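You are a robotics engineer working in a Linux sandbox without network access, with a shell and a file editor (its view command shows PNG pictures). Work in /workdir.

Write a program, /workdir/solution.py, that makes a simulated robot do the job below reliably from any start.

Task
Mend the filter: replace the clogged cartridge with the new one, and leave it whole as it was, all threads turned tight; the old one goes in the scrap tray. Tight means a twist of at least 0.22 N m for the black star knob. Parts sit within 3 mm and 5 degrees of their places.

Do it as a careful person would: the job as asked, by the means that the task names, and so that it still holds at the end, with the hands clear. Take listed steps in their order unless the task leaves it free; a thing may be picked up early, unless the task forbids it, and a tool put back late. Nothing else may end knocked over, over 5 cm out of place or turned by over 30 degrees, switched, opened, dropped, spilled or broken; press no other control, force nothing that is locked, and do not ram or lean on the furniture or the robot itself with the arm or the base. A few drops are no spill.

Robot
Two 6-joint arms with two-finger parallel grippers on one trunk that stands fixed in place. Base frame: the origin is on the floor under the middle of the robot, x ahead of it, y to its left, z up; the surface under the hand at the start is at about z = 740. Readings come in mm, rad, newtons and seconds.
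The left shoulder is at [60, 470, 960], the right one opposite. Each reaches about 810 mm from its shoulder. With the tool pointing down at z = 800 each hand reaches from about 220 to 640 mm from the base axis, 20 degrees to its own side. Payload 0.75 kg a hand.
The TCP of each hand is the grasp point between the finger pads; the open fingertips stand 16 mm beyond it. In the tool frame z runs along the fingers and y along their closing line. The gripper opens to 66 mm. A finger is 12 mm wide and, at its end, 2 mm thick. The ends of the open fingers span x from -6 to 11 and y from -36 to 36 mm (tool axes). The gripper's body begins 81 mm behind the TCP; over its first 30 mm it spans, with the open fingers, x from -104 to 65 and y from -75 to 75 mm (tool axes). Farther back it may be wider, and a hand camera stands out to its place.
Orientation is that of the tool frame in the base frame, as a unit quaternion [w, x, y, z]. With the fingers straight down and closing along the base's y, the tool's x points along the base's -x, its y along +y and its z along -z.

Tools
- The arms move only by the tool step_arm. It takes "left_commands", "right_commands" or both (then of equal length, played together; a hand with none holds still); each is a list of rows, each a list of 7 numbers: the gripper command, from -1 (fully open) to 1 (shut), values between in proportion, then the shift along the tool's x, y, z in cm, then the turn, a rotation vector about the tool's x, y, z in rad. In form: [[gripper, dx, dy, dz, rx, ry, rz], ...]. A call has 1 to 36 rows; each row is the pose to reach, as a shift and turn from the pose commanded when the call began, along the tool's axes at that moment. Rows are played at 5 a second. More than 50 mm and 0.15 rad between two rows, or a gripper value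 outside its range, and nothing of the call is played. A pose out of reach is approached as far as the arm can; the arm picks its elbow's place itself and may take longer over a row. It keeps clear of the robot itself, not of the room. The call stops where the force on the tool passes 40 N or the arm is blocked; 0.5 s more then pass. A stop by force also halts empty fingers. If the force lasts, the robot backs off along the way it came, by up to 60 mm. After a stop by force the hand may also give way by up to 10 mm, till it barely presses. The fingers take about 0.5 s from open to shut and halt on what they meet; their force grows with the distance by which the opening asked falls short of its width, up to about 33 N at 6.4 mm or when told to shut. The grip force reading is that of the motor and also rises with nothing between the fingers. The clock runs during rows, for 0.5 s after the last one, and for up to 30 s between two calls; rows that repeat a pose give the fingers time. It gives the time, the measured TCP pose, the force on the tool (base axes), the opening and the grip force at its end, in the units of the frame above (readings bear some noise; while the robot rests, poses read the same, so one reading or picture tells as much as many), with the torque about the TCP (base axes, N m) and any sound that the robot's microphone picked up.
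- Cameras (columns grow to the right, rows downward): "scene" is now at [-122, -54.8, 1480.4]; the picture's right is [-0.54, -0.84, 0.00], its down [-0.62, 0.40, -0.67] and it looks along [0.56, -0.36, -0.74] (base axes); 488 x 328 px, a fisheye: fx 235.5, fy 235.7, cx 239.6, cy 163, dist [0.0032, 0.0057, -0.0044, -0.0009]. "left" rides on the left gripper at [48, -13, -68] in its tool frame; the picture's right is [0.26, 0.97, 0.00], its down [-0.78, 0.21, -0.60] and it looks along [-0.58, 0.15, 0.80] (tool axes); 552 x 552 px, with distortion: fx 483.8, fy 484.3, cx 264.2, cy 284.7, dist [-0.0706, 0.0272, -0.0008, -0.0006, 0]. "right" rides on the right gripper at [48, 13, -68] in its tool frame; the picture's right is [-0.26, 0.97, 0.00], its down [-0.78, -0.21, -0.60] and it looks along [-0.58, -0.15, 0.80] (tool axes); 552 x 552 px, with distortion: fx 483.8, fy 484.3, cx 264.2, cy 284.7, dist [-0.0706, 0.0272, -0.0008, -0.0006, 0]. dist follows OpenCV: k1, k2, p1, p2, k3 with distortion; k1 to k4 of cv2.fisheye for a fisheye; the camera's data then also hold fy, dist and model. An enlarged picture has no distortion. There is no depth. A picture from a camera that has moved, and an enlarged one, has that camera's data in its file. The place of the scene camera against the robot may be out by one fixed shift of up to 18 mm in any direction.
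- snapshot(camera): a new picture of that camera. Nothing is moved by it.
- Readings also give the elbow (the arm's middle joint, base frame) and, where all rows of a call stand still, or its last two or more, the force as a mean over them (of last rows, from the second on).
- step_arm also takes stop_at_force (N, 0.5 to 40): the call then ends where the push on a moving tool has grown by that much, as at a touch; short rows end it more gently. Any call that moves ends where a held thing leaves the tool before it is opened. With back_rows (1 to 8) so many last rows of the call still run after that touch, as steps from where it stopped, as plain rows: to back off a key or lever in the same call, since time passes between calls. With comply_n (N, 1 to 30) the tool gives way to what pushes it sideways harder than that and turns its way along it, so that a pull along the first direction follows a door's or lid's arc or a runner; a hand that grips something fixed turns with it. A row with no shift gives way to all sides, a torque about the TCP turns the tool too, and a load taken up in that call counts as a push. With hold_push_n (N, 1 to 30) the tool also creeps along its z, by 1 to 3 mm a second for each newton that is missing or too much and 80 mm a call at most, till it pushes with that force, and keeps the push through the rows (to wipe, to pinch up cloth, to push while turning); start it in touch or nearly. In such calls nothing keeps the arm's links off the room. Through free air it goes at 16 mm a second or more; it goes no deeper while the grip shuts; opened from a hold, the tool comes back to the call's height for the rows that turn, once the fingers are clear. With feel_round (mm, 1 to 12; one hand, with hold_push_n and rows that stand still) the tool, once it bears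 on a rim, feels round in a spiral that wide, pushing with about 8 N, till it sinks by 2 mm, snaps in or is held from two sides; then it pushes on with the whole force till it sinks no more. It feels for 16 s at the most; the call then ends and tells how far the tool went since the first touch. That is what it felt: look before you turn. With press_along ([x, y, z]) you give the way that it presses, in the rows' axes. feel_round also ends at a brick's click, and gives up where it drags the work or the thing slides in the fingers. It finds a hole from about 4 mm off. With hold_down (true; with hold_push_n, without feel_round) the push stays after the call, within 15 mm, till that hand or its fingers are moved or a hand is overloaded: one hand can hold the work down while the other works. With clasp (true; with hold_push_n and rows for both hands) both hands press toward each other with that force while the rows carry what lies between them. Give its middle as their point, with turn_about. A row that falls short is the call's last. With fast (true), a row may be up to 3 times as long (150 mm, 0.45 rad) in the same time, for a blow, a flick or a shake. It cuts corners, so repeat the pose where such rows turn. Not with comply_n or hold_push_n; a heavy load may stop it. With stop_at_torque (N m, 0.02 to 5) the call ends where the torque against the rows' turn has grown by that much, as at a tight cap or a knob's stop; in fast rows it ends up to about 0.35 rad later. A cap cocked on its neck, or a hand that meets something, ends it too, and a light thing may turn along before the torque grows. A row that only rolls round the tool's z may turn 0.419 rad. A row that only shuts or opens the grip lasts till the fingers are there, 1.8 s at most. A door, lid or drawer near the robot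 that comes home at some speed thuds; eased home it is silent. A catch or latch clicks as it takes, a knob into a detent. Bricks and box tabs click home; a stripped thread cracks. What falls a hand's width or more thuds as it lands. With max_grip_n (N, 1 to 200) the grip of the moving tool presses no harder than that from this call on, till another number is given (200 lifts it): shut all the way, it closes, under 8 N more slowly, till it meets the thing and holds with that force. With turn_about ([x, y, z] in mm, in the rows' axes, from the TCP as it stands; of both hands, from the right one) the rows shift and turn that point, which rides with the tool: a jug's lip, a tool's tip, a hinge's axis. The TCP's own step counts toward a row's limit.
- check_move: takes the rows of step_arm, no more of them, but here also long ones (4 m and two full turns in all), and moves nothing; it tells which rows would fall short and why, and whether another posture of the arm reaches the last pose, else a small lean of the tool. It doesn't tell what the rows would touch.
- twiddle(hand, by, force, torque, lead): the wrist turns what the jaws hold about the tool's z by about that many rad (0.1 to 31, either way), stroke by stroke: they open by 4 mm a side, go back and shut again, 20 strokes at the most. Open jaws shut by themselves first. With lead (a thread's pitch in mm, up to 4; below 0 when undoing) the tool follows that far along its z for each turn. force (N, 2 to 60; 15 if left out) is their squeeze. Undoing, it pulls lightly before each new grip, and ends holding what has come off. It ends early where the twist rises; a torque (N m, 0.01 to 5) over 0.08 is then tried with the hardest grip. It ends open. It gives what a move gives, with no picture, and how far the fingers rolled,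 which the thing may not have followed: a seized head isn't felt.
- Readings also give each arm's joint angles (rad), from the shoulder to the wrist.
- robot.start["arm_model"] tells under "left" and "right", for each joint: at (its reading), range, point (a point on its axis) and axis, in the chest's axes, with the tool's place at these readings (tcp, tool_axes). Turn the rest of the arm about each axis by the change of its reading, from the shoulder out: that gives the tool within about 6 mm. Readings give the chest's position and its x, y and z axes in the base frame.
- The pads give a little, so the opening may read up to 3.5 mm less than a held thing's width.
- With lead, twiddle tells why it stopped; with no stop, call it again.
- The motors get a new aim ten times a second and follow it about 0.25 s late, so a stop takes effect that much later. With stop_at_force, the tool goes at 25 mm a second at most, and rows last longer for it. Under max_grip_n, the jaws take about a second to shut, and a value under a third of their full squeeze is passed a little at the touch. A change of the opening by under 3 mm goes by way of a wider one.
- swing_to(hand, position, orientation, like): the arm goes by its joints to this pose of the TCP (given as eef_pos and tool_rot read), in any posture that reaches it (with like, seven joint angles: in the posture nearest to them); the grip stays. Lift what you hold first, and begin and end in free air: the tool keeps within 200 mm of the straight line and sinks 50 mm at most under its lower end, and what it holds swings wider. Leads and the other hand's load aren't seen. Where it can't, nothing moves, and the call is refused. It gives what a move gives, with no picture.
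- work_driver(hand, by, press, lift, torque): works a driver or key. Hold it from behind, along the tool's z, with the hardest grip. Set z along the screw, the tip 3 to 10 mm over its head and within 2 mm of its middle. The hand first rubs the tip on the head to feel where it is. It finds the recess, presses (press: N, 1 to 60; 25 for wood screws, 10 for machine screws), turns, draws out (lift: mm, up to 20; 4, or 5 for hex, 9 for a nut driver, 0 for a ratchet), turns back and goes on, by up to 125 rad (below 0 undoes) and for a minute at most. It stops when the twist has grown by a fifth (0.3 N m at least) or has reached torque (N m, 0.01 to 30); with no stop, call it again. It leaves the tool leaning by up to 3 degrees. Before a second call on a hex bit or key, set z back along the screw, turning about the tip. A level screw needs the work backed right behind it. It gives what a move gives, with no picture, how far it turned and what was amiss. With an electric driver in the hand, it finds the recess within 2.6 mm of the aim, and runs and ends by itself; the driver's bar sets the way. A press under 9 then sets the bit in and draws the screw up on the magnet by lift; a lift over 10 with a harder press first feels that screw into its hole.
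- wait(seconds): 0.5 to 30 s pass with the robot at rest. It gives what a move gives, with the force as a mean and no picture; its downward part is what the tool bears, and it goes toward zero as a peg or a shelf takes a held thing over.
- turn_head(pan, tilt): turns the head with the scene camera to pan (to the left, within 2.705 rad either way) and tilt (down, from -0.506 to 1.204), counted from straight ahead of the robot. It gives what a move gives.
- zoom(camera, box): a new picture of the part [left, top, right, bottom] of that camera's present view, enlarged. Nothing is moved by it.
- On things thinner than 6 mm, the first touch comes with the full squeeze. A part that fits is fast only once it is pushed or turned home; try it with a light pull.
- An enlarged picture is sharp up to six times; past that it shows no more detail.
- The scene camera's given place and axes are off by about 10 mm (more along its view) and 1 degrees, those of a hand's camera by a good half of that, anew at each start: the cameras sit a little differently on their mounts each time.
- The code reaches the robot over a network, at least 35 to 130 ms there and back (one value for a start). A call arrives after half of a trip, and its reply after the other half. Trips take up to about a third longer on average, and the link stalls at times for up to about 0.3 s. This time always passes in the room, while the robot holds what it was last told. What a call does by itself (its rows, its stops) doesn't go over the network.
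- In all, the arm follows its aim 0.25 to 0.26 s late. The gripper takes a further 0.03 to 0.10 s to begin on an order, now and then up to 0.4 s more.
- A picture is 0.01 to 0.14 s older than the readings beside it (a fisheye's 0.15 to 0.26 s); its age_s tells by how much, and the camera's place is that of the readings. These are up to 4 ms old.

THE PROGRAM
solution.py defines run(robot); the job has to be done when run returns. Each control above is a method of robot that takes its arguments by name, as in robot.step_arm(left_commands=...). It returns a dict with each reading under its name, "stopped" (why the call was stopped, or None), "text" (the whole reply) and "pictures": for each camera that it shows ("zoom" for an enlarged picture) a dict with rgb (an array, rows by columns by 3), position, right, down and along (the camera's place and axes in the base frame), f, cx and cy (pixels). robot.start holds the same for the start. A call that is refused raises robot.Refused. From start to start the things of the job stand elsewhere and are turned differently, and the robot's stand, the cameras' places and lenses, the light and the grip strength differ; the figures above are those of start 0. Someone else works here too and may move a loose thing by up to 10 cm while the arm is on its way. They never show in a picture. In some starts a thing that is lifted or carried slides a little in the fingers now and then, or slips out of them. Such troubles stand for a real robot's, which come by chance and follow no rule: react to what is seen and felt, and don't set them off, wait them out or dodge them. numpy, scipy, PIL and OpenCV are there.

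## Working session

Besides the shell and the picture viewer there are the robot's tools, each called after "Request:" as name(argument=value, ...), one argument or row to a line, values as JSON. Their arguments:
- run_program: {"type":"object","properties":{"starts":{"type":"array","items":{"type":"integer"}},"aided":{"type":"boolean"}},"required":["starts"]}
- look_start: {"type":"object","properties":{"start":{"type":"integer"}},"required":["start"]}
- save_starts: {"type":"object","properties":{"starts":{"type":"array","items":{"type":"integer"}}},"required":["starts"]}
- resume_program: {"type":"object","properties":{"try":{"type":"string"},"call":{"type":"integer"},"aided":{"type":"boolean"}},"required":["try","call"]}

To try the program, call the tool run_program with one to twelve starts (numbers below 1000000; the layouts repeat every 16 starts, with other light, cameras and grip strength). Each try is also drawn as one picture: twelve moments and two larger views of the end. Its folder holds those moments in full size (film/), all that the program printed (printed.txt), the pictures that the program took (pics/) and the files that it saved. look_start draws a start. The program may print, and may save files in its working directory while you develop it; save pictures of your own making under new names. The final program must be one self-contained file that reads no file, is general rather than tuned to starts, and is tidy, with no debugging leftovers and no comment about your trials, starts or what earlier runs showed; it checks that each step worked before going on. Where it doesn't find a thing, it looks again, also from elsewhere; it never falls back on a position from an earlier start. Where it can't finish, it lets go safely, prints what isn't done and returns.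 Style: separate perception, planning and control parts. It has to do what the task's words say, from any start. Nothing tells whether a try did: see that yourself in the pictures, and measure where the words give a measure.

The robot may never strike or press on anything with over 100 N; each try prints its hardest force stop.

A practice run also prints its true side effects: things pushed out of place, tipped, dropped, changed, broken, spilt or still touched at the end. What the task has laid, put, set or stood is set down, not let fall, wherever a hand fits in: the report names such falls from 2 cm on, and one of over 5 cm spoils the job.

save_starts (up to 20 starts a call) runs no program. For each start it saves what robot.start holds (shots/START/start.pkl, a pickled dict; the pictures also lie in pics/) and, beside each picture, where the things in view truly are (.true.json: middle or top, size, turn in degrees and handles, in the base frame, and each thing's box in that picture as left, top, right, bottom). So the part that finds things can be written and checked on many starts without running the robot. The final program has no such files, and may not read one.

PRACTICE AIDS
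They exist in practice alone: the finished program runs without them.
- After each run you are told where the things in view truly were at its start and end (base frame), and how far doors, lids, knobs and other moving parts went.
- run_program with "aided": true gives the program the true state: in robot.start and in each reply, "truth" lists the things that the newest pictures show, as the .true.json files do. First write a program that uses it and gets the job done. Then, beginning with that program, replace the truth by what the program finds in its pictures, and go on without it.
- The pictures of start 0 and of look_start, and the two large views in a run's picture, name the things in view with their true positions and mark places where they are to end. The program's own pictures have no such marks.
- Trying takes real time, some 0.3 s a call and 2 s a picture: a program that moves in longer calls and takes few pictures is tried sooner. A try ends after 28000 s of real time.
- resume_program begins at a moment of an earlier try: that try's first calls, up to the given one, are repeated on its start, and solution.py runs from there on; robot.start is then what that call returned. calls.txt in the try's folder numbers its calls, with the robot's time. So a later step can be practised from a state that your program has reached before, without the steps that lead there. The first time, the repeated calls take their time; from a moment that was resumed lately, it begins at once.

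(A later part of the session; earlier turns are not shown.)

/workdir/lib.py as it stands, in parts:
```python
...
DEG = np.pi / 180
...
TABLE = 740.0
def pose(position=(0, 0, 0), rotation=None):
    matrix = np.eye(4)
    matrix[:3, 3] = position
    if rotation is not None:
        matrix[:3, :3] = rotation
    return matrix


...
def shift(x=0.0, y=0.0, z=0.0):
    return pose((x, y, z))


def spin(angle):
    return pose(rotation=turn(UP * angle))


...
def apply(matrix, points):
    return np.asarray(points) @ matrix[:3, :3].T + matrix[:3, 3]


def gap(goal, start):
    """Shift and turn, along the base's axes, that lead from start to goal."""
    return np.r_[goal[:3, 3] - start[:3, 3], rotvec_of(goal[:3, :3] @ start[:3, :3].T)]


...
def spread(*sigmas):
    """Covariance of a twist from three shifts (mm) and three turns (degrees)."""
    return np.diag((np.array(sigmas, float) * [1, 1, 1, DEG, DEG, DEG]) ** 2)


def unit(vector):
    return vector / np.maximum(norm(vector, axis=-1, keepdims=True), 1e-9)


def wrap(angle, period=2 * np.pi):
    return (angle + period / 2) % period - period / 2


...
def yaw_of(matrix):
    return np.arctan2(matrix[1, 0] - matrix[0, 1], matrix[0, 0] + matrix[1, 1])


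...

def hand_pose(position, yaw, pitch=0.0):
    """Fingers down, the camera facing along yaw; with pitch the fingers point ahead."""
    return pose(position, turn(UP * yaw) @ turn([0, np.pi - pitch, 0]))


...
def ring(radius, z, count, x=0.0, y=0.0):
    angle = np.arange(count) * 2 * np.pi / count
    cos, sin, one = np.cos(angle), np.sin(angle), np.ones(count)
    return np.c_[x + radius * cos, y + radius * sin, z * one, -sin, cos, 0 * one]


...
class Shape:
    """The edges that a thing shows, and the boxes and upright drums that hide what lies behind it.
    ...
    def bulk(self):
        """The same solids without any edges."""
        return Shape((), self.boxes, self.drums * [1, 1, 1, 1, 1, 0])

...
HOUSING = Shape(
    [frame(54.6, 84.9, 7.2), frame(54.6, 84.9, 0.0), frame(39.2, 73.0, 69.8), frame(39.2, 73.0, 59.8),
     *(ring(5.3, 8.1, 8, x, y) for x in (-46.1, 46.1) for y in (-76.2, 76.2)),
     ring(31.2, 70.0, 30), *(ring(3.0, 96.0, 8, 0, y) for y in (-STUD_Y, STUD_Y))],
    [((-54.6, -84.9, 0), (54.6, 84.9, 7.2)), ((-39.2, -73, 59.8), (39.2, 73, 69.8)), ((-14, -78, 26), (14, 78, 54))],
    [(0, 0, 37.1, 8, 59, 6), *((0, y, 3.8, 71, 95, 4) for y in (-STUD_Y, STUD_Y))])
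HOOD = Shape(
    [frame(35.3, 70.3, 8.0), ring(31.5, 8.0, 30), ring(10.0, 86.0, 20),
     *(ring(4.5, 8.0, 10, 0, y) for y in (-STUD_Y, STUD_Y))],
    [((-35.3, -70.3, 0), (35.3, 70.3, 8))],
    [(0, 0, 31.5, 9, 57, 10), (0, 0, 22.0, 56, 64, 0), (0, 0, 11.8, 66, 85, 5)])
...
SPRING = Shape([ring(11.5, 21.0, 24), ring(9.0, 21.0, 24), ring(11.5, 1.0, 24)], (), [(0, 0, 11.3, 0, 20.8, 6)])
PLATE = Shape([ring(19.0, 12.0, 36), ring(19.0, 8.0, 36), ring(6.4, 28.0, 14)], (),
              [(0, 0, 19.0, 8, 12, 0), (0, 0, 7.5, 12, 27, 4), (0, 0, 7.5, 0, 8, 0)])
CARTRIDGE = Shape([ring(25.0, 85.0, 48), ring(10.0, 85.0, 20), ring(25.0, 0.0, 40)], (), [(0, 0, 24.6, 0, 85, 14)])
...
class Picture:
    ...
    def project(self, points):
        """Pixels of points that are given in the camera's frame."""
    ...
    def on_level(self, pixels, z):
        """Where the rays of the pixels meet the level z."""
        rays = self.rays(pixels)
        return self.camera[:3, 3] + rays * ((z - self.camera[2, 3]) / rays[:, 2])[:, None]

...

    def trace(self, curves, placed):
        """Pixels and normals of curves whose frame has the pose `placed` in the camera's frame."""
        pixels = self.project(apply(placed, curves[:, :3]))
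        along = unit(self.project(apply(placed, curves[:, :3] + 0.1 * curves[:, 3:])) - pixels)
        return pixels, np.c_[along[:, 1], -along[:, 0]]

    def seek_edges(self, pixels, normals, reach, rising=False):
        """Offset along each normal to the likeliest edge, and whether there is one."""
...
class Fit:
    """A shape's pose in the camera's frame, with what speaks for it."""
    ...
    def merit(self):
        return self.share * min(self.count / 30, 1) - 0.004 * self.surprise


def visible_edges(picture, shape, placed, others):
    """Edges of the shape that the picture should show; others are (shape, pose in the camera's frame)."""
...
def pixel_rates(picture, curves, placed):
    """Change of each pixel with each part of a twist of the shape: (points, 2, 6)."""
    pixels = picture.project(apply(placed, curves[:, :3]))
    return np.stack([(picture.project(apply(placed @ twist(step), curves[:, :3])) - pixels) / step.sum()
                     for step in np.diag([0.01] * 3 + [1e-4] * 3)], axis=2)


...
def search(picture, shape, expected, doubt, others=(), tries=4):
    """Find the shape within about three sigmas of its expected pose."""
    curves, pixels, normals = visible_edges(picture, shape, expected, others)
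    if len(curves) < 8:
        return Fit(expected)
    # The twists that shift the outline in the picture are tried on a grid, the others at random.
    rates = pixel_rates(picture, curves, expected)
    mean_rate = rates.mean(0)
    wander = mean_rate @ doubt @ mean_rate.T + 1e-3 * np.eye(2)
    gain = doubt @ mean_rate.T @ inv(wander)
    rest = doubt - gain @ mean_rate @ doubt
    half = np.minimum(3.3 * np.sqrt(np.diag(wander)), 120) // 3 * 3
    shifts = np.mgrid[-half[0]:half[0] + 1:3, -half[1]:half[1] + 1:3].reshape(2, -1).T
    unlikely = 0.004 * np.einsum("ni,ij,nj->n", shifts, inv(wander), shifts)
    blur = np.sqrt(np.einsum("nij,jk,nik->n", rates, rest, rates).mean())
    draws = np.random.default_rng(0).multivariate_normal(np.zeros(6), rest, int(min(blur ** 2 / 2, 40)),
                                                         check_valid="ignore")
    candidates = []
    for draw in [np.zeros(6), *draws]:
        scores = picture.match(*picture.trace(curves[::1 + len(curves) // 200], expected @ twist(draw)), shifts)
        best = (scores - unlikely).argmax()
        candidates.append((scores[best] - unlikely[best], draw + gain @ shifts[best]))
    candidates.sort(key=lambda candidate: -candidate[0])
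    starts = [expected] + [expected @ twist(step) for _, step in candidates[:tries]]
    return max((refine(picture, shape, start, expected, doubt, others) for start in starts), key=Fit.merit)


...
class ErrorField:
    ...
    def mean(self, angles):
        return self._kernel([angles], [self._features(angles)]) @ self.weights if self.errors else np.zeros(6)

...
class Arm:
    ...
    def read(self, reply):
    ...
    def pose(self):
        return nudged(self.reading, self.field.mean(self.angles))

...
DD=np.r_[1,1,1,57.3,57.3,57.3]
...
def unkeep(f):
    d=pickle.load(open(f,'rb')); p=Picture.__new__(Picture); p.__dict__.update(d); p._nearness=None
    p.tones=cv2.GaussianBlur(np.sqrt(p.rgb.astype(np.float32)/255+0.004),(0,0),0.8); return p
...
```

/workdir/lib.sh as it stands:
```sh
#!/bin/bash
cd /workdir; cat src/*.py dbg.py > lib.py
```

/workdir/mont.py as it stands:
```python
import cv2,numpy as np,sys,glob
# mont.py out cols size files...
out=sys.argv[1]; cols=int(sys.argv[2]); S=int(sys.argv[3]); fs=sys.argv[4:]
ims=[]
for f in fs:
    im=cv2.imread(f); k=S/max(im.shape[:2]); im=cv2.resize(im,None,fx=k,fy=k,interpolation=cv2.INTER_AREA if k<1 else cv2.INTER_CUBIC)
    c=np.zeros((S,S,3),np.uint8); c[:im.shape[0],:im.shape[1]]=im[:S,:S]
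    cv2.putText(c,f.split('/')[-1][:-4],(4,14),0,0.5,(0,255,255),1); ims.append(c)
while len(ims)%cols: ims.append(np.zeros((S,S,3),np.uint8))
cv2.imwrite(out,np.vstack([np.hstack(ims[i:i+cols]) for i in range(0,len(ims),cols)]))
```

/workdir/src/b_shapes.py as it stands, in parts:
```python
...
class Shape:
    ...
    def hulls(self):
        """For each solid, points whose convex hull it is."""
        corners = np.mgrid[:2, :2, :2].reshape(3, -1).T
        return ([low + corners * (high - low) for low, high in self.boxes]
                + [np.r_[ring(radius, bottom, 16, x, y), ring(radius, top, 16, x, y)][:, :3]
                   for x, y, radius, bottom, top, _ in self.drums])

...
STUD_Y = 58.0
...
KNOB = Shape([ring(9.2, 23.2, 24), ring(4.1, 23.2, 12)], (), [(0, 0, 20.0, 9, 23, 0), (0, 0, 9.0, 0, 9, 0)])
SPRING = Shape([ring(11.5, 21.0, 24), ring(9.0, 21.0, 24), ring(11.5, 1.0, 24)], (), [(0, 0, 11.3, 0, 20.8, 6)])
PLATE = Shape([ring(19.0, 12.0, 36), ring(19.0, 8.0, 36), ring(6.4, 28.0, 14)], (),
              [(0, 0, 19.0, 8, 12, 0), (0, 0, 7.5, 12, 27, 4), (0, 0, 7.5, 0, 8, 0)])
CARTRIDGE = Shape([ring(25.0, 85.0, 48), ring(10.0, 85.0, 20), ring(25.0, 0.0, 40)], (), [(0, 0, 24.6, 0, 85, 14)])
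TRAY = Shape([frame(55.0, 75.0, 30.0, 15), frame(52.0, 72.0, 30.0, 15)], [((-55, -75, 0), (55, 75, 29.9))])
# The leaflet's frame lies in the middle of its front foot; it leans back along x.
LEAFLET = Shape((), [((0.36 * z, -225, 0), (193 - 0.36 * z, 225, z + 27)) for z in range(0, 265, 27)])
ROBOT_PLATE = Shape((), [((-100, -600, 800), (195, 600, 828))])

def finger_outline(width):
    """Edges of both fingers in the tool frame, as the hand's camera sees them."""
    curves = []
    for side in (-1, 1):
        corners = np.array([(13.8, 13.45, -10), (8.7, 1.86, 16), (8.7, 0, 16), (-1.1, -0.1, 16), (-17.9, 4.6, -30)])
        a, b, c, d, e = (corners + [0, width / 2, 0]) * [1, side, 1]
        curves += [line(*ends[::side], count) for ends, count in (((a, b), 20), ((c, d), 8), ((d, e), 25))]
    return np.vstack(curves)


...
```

View /workdir/tmp/a.png

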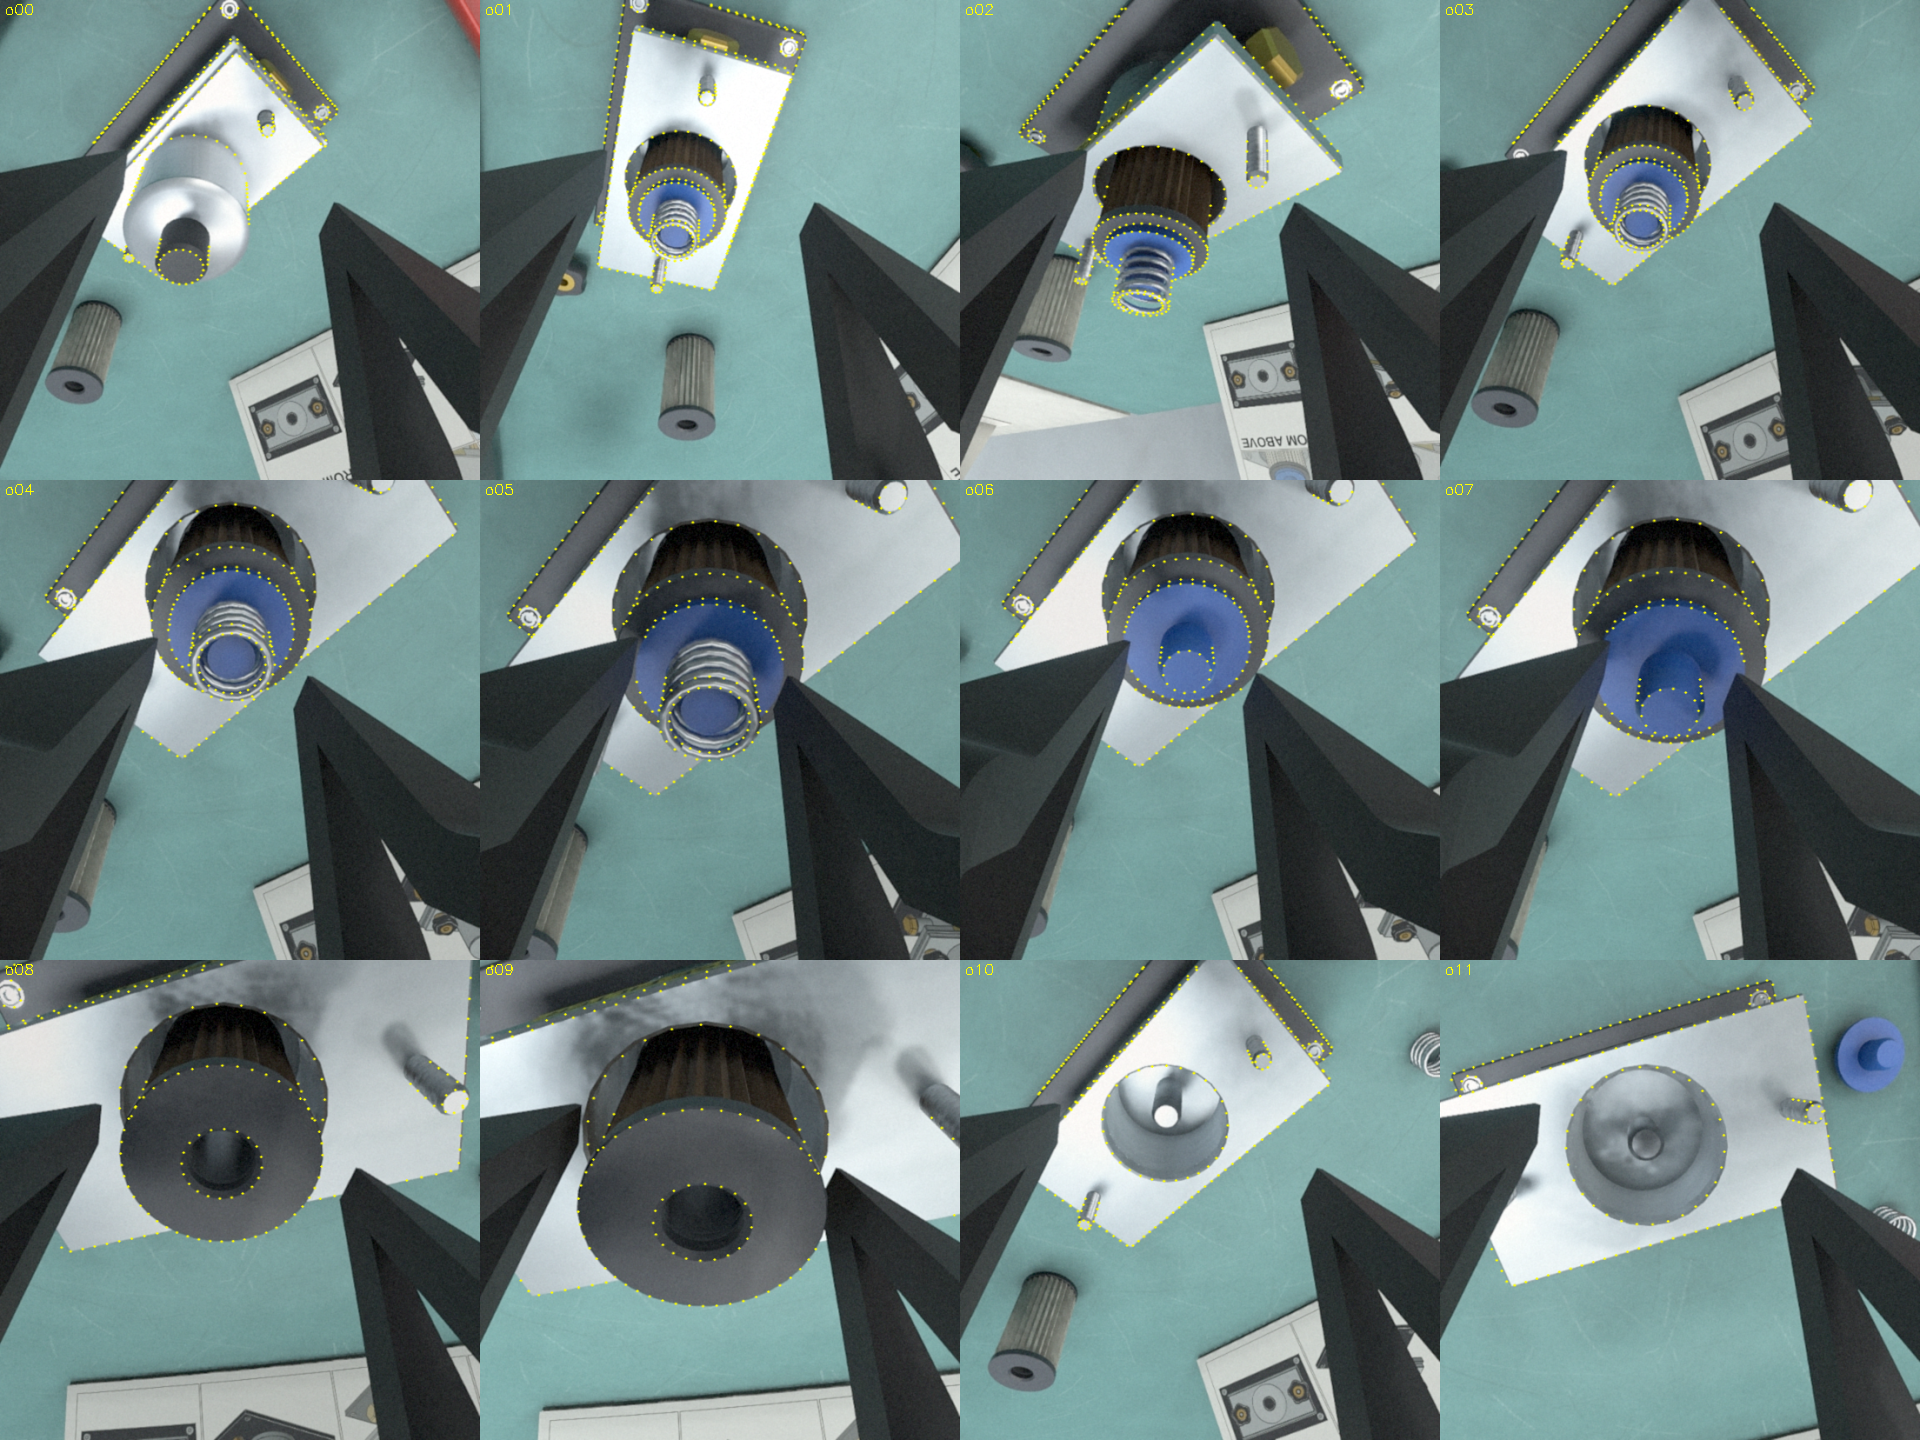

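```bash
cd /workdir && cat > t3.py <<'E'
from lib import *
from scipy.optimize import least_squares
F=pose([315,20,740])
def at(z,y=0): return F@shift(0,y,z)
C,P,SP,H=(CARTRIDGE,at(16)),(PLATE,at(93)),(SPRING,at(105)),(HOOD,at(70))
cases=[('014_start2/a0',[H]),('014_start2/d0',[C,P,SP]),('014_start2/d1',[C,P,SP]),('014_start2/d2',[C,P,SP]),('015_start2/a0',[C,P,SP]),('015_start2/a1',[C,P,SP]),('015_start2/s0',[C,P,SP]),('015_start2/s1',[C,P,SP]),('016_start2/p0',[C,P]),('016_start2/p1',[C,P]),('016_start2/a1',[C]),('016_start2/a2',[C]),('016_start2/c0',[C]),('016_start2/c1',[C])]
pics=[]
for n,items in cases:
    p=unkeep('runs/'+n+'.pkl'); V=inv(p.camera)
    f=search(p,HOUSING,V@F,spread(1,1,1,.3,.3,.3),[(s,V@w) for s,w in items]); p.camera=F@inv(f.placed); pics.append((p,items))
def fitring(part,r,z,side=False):
    s,w=part; use=[(p,it) for p,it in pics if any(a is s for a,_ in it)]
    x=np.zeros(4)
    for reach in(5,4,3,2,2):
        R=[];O=[]
        for p,it in use:
            V=inv(p.camera)
            sh=Shape([ring(r+x[0],z+x[1],90,x[2],x[3])],s.boxes,s.bulk().drums*[1,1,.96,1,.99,0])
            c,px,nm=visible_edges(p,sh,V@w,[(a,V@b) for a,b in it+[(HOUSING,F)] if a is not s])
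            if len(c)<3: continue
            o,fd=p.seek_edges(px,nm,reach); rt=np.einsum('nij,ni->nj',pixel_rates(p,c,V@w),nm)[:,:3]
            rad=unit(c[:,:2]); R.append(np.c_[(rt[:,:2]*rad).sum(1),rt[:,2],rt[:,:2]][fd]); O.append(o[fd])
        R=np.vstack(R);O=np.concatenate(O); d=least_squares(lambda d:R@d-O,np.zeros(4),loss='cauchy',f_scale=.6).x; x+=d
    print('r %.2f z %.2f'%(r+x[0],z+x[1]),x[2:],'n',len(O),'share %.2f'%np.mean(abs(R@d-O)<.9))
for part,r,z in[(C,25,85),(C,24.5,85),(C,25,81),(C,10,85),(C,8.5,83),(P,19,12),(P,19,8),(P,6.4,28),(SP,11.5,21),(SP,11.2,20),(SP,9,21),(SP,9,19),(SP,11.5,1)]: print(r,z,end=' -> '); fitring(part,r,z)
E
python t3.py
python - <<'E'
import cv2,numpy as np
L=[('016_start2/c4',(100,20,330)),('016_start2/c6',(130,0,260)),('016_start2/d0',(0,340,180)),('015_start2/s4',(170,160,180)),('015_start2/s6',(200,80,130)),('015_start2/s5',(180,100,170)),('016_start2/p4',(160,120,200)),('013_start2/g1',(130,130,240))]
ims=[cv2.resize((255*(cv2.imread('/workdir/runs/%s.png'%n)[y:y+s,x:x+s]/255)**.6).astype(np.uint8),(420,420),interpolation=cv2.INTER_CUBIC) for n,(x,y,s) in L]
cv2.imwrite('/workdir/tmp/a.png',np.vstack([np.hstack(ims[:4]),np.hstack(ims[4:])]))
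E
```

```text
25 85 -> r 24.73 z 84.58 [ 0.07 -0.11] n 836 share 0.76
24.5 85 -> r 24.73 z 84.57 [ 0.07 -0.11] n 836 share 0.76
25 81 -> r 25.79 z 82.55 [-0.02 -0.23] n 722 share 0.61
10 85 -> r 9.87 z 85.38 [-0.41 -0.47] n 342 share 0.65
8.5 83 -> Traceback (most recent call last):
  File "/workdir/t3.py", line 25, in <module>
    for part,r,z in[(C,25,85),(C,24.5,85),(C,25,81),(C,10,85),(C,8.5,83),(P,19,12),(P,19,8),(P,6.4,28),(SP,11.5,21),(SP,11.2,20),(SP,9,21),(SP,9,19),(SP,11.5,1)]: print(r,z,end=' -> '); fitring(part,r,z)
                                                                                                                                                                                          ~~~~~~~^^^^^^^^^^
  File "/workdir/t3.py", line 23, in fitring
    R=np.vstack(R);O=np.concatenate(O); d=least_squares(lambda d:R@d-O,np.zeros(4),loss='cauchy',f_scale=.6).x; x+=d
    return _nx.concatenate(arrs, 0, dtype=dtype, casting=casting)
           ~~~~~~~~~~~~~~~^^^^^^^^^^^^^^^^^^^^^^^^^^^^^^^^^^^^^^^
ValueError: need at least one array to concatenate
```

View /workdir/tmp/a.png

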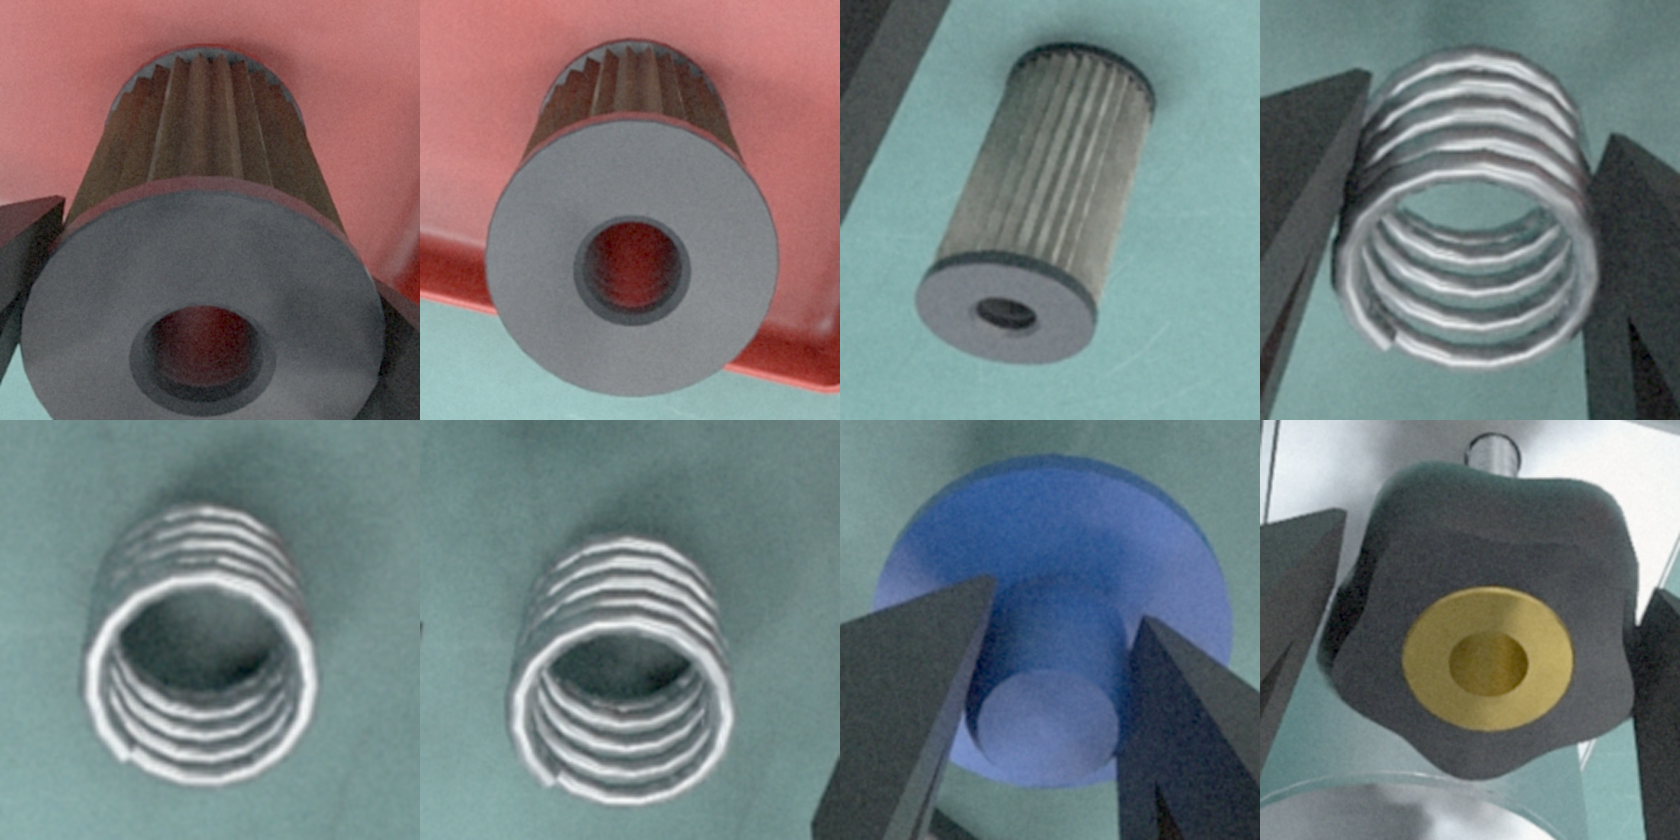

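```bash
cd /workdir && tail -3 runs/020_start2/calls.txt | cut -c1-200; cat > solution.py <<'E'
import numpy as np
def run(robot):
    def show(t,r):
        k=[(x['yaw'],x['foot_top_z'][0]) for x in r['truth'] if 'knob' in x['name'] and x['centre'][1]>20]
        print(t,'q6 %.3f'%r['left_joint angles'][6],'T',r['left_wrist_torque'],'w',r['left_width'],k,r['stopped'] or '',[l for l in r['text'].split('\n') if 'sound' in l.lower() or 'crack' in l.lower()])
    def go(rows,**o): return robot.step_arm(left_commands=[[g,0,0,0,0,0,a] for g,a in rows],**o)
    show('0',robot.start); show('wait',robot.wait(seconds=1))
    r=go([(-.4,0),(-.4,-.3)]); show('back',r); r=go([(1,0),(1,0)]); show('shut',r)
    for i in range(2):
        r=go([(1,.02*k) for k in range(1,20)],stop_at_torque=0.3); show('slow',r); show('wait',robot.wait(seconds=1))
    for i in range(22):
        r=go([(1,.03),(1,.03)]); show(i,r)
E
```

```text
107 362.9 s step_arm
108 374.3 s step_arm
109 375.9 s step_arm
```

Request:
resume_program(
  try="020_start2",
  call=109,
  aided=true,
)

```text
start 2: the program ran to its end; ended at 410 s after 29 calls; force stops 0; side effects: fl knob0 is still touched; picture: runs/021_start2/film.png
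truly, at the start (base frame, mm): cartridge middle [370.0, -196.0, 782.0], turned -43.0 degrees; filter hood middle [315.0, 20.0, 853.0], turned -90.0 degrees; black star knob middle [315.0, 78.0, 830.0], turned -90.0 degrees; black star knob middle [315.0, -38.0, 830.0], turned -90.0 degrees; scrap top [395.0, 270.0, 744.0], turned -90.0 degrees; scrap tray middle [395.0, 270.0, 755.0], turned -90.0 degrees; leaflet middle [650.0, 29.0, 873.0], turned -96.0 degrees
truly, at the end (base frame, mm): cartridge middle [370.0, -196.0, 782.0], turned -43.0 degrees; filter hood middle [315.0, 20.0, 853.0], turned -90.0 degrees; black star knob middle [315.0, 78.0, 830.0], turned -97.0 degrees; black star knob middle [315.0, -38.0, 830.0], turned -90.0 degrees; scrap top [395.0, 270.0, 744.0], turned -90.0 degrees; scrap tray middle [395.0, 270.0, 755.0], turned -90.0 degrees; leaflet middle [650.0, 29.0, 873.0], turned -96.0 degrees
0 q6 -0.630 T [0.12, 0.25, -0.58] w 35.6 [(-92.0, 818.0)] stopped in row 4 (left hand): the torque grew by the amount asked; the commanded pose is now the measured one []
wait q6 -0.620 T [0.19, 0.32, -0.45] w 35.6 [(-91.0, 818.0)]  []
back q6 -0.297 T [-0.08, -0.12, -0.01] w 46.5 [(-91.0, 818.0)]  []
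shut q6 -0.290 T [0.1, 0.23, -0.06] w 37.2 [(-91.0, 818.0)]  []
slow q6 -0.307 T [-0.24, 0.3, -0.26] w 37.2 [(-91.0, 818.0)] stopped in row 4 (left hand): the torque grew by the amount asked; the commanded pose is now the measured one []
wait q6 -0.302 T [-0.26, 0.28, -0.16] w 37.2 [(-91.0, 818.0)]  []
slow q6 -0.316 T [-0.29, 0.17, -0.13] w 37.2 [(-91.0, 818.0)] stopped in row 4 (left hand): the torque grew by the amount asked; the commanded pose is now the measured one []
wait q6 -0.314 T [-0.27, 0.18, -0.1] w 37.2 [(-91.0, 818.0)]  []
0 q6 -0.314 T [0.13, 0.0, 0.22] w 37.2 [(-91.0, 818.0)]  []
1 q6 -0.328 T [0.18, -0.05, 0.39] w 37.2 [(-91.0, 818.0)]  []
2 q6 -0.365 T [0.01, -0.08, 0.36] w 37.2 [(-91.0, 818.0)]  []
3 q6 -0.387 T [0.09, 0.25, 0.39] w 37.2 [(-91.0, 818.0)]  []
4 q6 -0.433 T [-0.1, -0.08, 0.28] w 36.9 [(-91.0, 818.0)]  []
5 q6 -0.466 T [-0.08, 0.02, 0.22] w 36.9 [(-92.0, 818.0)]  []
6 q6 -0.489 T [0.05, 0.26, 0.2] w 36.6 [(-92.0, 818.0)]  []
7 q6 -0.529 T [0.07, 0.18, 0.15] w 36.3 [(-92.0, 818.0)]  []
8 q6 -0.565 T [0.14, 0.0, 0.07] w 36.0 [(-92.0, 818.0)]  []
9 q6 -0.581 T [0.19, -0.06, 0.26] w 35.6 [(-92.0, 818.0)]  []
10 q6 -0.604 T [-0.17, -0.04, 0.44] w 35.6 [(-92.0, 818.0)]  []
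11 q6 -0.632 T [0.11, 0.02, 0.5] w 35.6 [(-92.0, 818.0)]  []
12 q6 -0.649 T [0.21, 0.21, 0.55] w 35.6 [(-92.0, 818.0)]  []
13 q6 -0.670 T [-0.16, 0.03, 0.67] w 35.6 [(-93.0, 818.0)]  []
14 q6 -0.695 T [0.19, 0.23, 0.7] w 35.6 [(-93.0, 818.0)]  []
15 q6 -0.723 T [-0.16, -0.08, 0.77] w 35.6 [(-94.0, 818.0)]  []
16 q6 -0.754 T [0.09, -0.08, 0.8] w 35.6 [(-95.0, 818.0)]  []
17 q6 -0.789 T [0.14, 0.11, 0.67] w 36.0 [(-96.0, 818.0)]  []
18 q6 -0.824 T [0.09, 0.03, 0.67] w 36.3 [(-96.0, 818.0)]  []
19 q6 -0.852 T [-0.02, -0.09, 0.72] w 36.6 [(-96.0, 818.0)]  []
20 q6 -0.876 T [-0.03, -0.02, 0.75] w 36.6 [(-97.0, 818.0)]  []
21 q6 -0.911 T [-0.1, -0.06, 0.69] w 36.9 [(-97.0, 818.0)]  []
```

```bash
cd /workdir
python - <<'E'
s=open('src/b_shapes.py').read()
a=s.index('SPRING = '); b=s.index('PLATE = Shape')
s=s[:a]+'SPRING = Shape([ring(11.3, 19.0, 28), ring(9.1, 19.0, 20), ring(11.3, 3.0, 28)], (), [(0, 0, 11.3, 2.8, 19.2, 8)])\n'+s[b:]
a=s.index('CARTRIDGE = '); b=s.index('TRAY = ')
s=s[:a]+'''CARTRIDGE = Shape([ring(24.7, 84.7, 48), ring(25.0, 81.0, 30), ring(9.9, 85.0, 20), ring(25.0, 0.3, 40)], (),
                  [(0, 0, 24.9, 0.2, 4, 0), (0, 0, 23.6, 4, 81, 14), (0, 0, 24.9, 80.9, 84.8, 0)])
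'''+s[b:]
s=s.replace('''def finger_outline(''','''@dataclass(eq=False)
class Thing:
    """Something on the table; doubt tells how well its place is known."""
    name: str
    shape: Shape
    pose: np.ndarray = None
    doubt: float = 0.0


@dataclass(eq=False)
class Part(Thing):
    """A part of the filter. Heights count from the part's foot, except entry and seat."""
    radius: float = 0.0      # of its footprint
    height: float = 0.0
    grip: float = 0.0        # height of the grasp point
    width: float = 0.0       # the opening while it is held
    opening: float = 0.0     # the opening with which it is approached
    weight: float = 0.0
    entry: float = 0.0       # height over the table at which its foot meets the guide on the way in
    seat: float = 0.0        # height over the table at which its foot then comes to rest
    play: float = 0.0        # how far off the middle the guide still catches it
    aside: float = 0.0       # its place along the filter
    is_round: bool = True


def filter_parts():
    cartridge = dict(radius=25, height=85, grip=78, width=48, opening=66, weight=1, entry=56, seat=16, play=3.5)
    knob = dict(radius=20, height=23, grip=25, width=36.5, opening=50, weight=0.3, entry=96, seat=85.5, play=2.2)
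    return {
        "old": Part("clogged cartridge", CARTRIDGE, **cartridge),
        "new": Part("new cartridge", CARTRIDGE, **cartridge),
        "plate": Part("pressure plate", PLATE, radius=19, height=28, grip=32, width=13.5, opening=32, weight=0.1,
                      entry=101, seat=93, play=3.2),
        "spring": Part("spring", SPRING, radius=12, height=22, grip=22.5, width=21.4, opening=38, weight=0.1,
                       entry=121, seat=105, play=2.5),
        "hood": Part("hood", HOOD, radius=79, height=86, grip=81, width=23.2, opening=42, weight=3,
                     entry=96, seat=70, play=1.5, is_round=False),
        "left knob": Part("left knob", KNOB, aside=STUD_Y, **knob),
        "right knob": Part("right knob", KNOB, aside=-STUD_Y, **knob),
    }


def finger_outline(''')
s=s.replace("# The leaflet's frame",'''KNOB_TIGHT = 78.0
CLOSED_FILTER = HOUSING + HOOD.at(z=70) + KNOB.at(0, STUD_Y, KNOB_TIGHT) + KNOB.at(0, -STUD_Y, KNOB_TIGHT)
TRAY_FLOOR = 4.0
# The leaflet's frame''')
open('src/b_shapes.py','w').write(s)
s=open('src/a_geom.py').read()
s=s.replace('import cv2\n','from dataclasses import dataclass\nfrom itertools import combinations\n\nimport cv2\n')
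s=s.replace('def hand_pose(','''def standing(position, yaw=0.0, z=TABLE):
    """Pose of an upright thing."""
    return shift(position[0], position[1], z) @ spin(yaw)


def hand_pose(''')
open('src/a_geom.py','w').write(s)
s=open('src/c_vision.py').read()
s=s.replace('''    def trace(self''','''    def silhouettes(self, things, margin):
        """The pixels that the things take up, with a margin in mm."""
        mask = np.zeros(self.rgb.shape[:2], np.uint8)
        for thing in things:
            for hull in thing.shape.hulls():
                points = apply(inv(self.camera) @ thing.pose, hull + margin * np.sign(hull - hull.mean(0)) * 0.8)
                if points[:, 2].max() > 20:
                    points[:, 2] = np.maximum(points[:, 2], 20)
                    cv2.fillConvexPoly(mask, cv2.convexHull(self.project(points).round().astype(np.int32)), 1)
        return mask > 0

    def trace(self''')
s=s.replace("np.diag(wander)), 120)","np.diag(wander)), 180)")
open('src/c_vision.py','w').write(s)
E
cat > src/d_finding.py <<'E'

# =====================================================================================
# Perception: finding things on the table
# =====================================================================================

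WORK_AREA = np.array([(150, -560, TABLE), (720, -560, TABLE), (720, 560, TABLE), (150, 560, TABLE)])


def colours(picture):
    """Brightness, and how much greener than red and than blue each pixel is."""
    red, green, blue = np.moveaxis(cv2.GaussianBlur(picture.tones, (0, 0), 0.8), 2, 0)
    total = red + green + blue
    return total, (green - red) / total, (green - blue) / total


def table_mask(picture):
    """The pixels that show the bare green table, and its brightness."""
    total, over_red, over_blue = colours(picture)
    greenish = (over_red > 0.03) & (np.abs(over_blue) < 0.03) & (total > 0.9)
    if greenish.sum() < 500:
        return np.zeros_like(greenish), np.median(total)
    light, red, blue = (np.median(channel[greenish]) for channel in (total, over_red, over_blue))
    alike = np.hypot((over_red / red - 1) / 0.4, (over_blue - blue) / 0.016) < 1
    return alike & (total > 0.6 * light) & (total < 1.25 * light), light


def work_area(picture):
    return picture.silhouettes([Thing("table", Shape((), [WORK_AREA[[0, 2]]]), np.eye(4))], 0)


def blobs(mask, least):
    """The pixels of each patch of the mask, the largest patch first."""
    count, labels, stats, _ = cv2.connectedComponentsWithStats(mask.astype(np.uint8), connectivity=4)
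    order = sorted(range(1, count), key=lambda label: -stats[label, cv2.CC_STAT_AREA])
    return [np.argwhere(labels == label)[:, ::-1].astype(float) for label in order
            if stats[label, cv2.CC_STAT_AREA] >= least]


def opened(mask, size):
    return cv2.morphologyEx(mask.astype(np.uint8), cv2.MORPH_OPEN, np.ones((size, size), np.uint8)) > 0


def sight(picture, shape, where, doubt, others=()):
    """Fit the shape near a pose in the base frame; gives its pose there and the fit."""
    view = inv(picture.camera)
    fit = search(picture, shape, view @ where, doubt, [(thing.shape, view @ thing.pose) for thing in others])
    return picture.camera @ fit.placed, fit


def find_filter(picture):
    """The closed filter's pose as the picture gives it, starting from the brass middles of its knobs."""
    _, over_red, over_blue = colours(picture)
    brass = (over_blue > 0.035) & (over_red > -0.08) & (over_red < 0.02) & work_area(picture)
    spots = [picture.on_level(blob.mean(0), TABLE + KNOB_TIGHT + 23)[0] for blob in blobs(brass, 4)[:12]]
    sightings = []
    for a, b in combinations(spots, 2):
        if abs(norm(a - b) - 2 * STUD_Y) < 14:
            guess = standing((a + b) / 2, wrap(np.arctan2(*(a - b)[1::-1]) - np.pi / 2, np.pi))
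            sightings.append(sight(picture, CLOSED_FILTER, guess, spread(10, 6, 10, 1, 1, 3)))
    where, fit = max(sightings, key=lambda sighting: sighting[1].merit(), default=(None, Fit(None)))
    return where if fit.merit() > 0.45 else None


def find_tray(picture):
    _, over_red, _ = colours(picture)
    for blob in blobs(opened(over_red < -0.06, 3) & work_area(picture), 300)[:2]:
        middle, sides, angle = cv2.minAreaRect(picture.on_level(blob, TABLE + 20)[:, :2].astype(np.float32))
        if 120 < max(sides) < 200:
            yaw = wrap((angle + 90 * (sides[0] > sides[1])) * DEG, np.pi)
            return standing(middle, yaw)
    return None


def find_leaflet(picture, others):
    """The leaflet's pose, from the line in which its paper meets the table."""
    table, light = table_mask(picture)
    paper = ~table & (colours(picture)[0] > 0.9 * light) & work_area(picture) & ~picture.silhouettes(others, 10)
    paper = cv2.morphologyEx(paper.astype(np.uint8), cv2.MORPH_CLOSE, np.ones((7, 7), np.uint8))
    for blob in blobs(opened(paper, 3), 300)[:1]:
        lowest = [(column, blob[blob[:, 0] == column, 1].max()) for column in np.unique(blob[:, 0])]
        foot = picture.on_level(lowest, TABLE)[:, :2]
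        along, point = cv2.fitLine(foot.astype(np.float32), cv2.DIST_L1, 0, 0.01, 0.01).reshape(2, 2)
        reach = (foot - point) @ along
        if np.ptp(reach) > 200:
            middle = point + along * (reach.min() + reach.max()) / 2
            return standing(middle, wrap(np.arctan2(along[1], along[0]) - np.pi / 2, np.pi))
    return None


def strays(picture, part, known):
    """Places of patches on the table that no known thing explains and that are about as large as the part."""
    unexplained = ~table_mask(picture)[0] & ~picture.covered & ~picture.silhouettes(known, 7) & work_area(picture)
    usual = 2 * part.radius * max(part.height, part.radius)
    places = []
    for blob in blobs(opened(unexplained, 3), 12):
        place = picture.on_level(blob.mean(0), TABLE + part.height / 2)[0]
        area = len(blob) * (norm(place - picture.camera[:3, 3]) / picture.focal[0]) ** 2
        if 0.2 < area / usual < 3.5:
            places.append((abs(np.log(area / usual / 1.2)), place))
    return [place for _, place in sorted(places, key=lambda entry: entry[0])]


def find_standing(picture, part, place, others):
    """The pose of the part if it stands on the table near the place."""
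    yaws = [0.0] if part.is_round else yaw_of(part.pose) + np.arange(-90, 90, 22.5) * DEG
    doubt = spread(9, 9, 1.5, 0.7, 0.7, 0.1 if part.is_round else 8)
    sightings = [sight(picture, part.shape, standing(place, yaw), doubt, others) for yaw in yaws]
    where, fit = max(sightings, key=lambda sighting: sighting[1].merit())
    return standing(where[:2, 3], yaw_of(where)) if fit.merit() > 0.55 else None
E
./lib.sh; cat > t4.py <<'E'
from lib import *
import json,glob
P=filter_parts()
for i,s in enumerate((0,1,3,4,6,8,10,11,12,13,14,15)):
    p=unkeep('runs/018_start%d/z.pkl'%s); T={t['name']:t for t in p.truth if 'centre' in t}; t0=time.time()
    w=find_filter(p); F=standing(T['filter hood']['centre'],yaw_of(w)); e=gap(w,standing(T['filter hood']['centre']))*DD
    p.camera=F@inv(w)@p.camera
    K=[Thing('f',CLOSED_FILTER,F),Thing('t',TRAY,find_tray(p)),Thing('r',ROBOT_PLATE,np.eye(4))]; L=find_leaflet(p,K); 
    if L is not None: K.append(Thing('l',LEAFLET,L))
    st=strays(p,P['new'],K); c=find_standing(p,P['new'],st[0],K) if st else None
    lt=T.get('leaflet'); 
    print(s,e,'tray',K[1].pose[:2,3]-T['scrap tray']['centre'][:2],'%.0f'%(yaw_of(K[1].pose)*57.3),'leaf',(apply(L,[96,0,0])[:2]-lt['centre'][:2],round(yaw_of(L)*57.3-90-lt['yaw'])) if lt and L is not None else L is None,'cart',[x[:2]-T['cartridge']['centre'][:2] for x in st],None if c is None else c[:2,3]-T['cartridge']['centre'][:2],'%.1fs'%(time.time()-t0))
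    im=(255*(p.rgb[:,:,::-1]/255)**.7).astype(np.uint8); m=p.silhouettes(K,7); im[m]=im[m]//2+np.array([100,0,100],np.uint8); u=~table_mask(p)[0]&~m&work_area(p); im[u]=im[u]//2+np.array([0,120,120],np.uint8); cv2.imwrite('tmp/o%02d.png'%i,im)
E
python t4.py; python mont.py tmp/a.png 4 400 tmp/o??.png
```

```text
Traceback (most recent call last):
  File "/workdir/t4.py", line 12, in <module>
    print(s,e,'tray',K[1].pose[:2,3]-T['scrap tray']['centre'][:2],'%.0f'%(yaw_of(K[1].pose)*57.3),'leaf',(apply(L,[96,0,0])[:2]-lt['centre'][:2],round(yaw_of(L)*57.3-90-lt['yaw'])) if lt and L is not None else L is None,'cart',[x[:2]-T['cartridge']['centre'][:2] for x in st],None if c is None else c[:2,3]-T['cartridge']['centre'][:2],'%.1fs'%(time.time()-t0))
                                     ~^^^^^^^^^^^^^^
KeyError: 'scrap tray'
```

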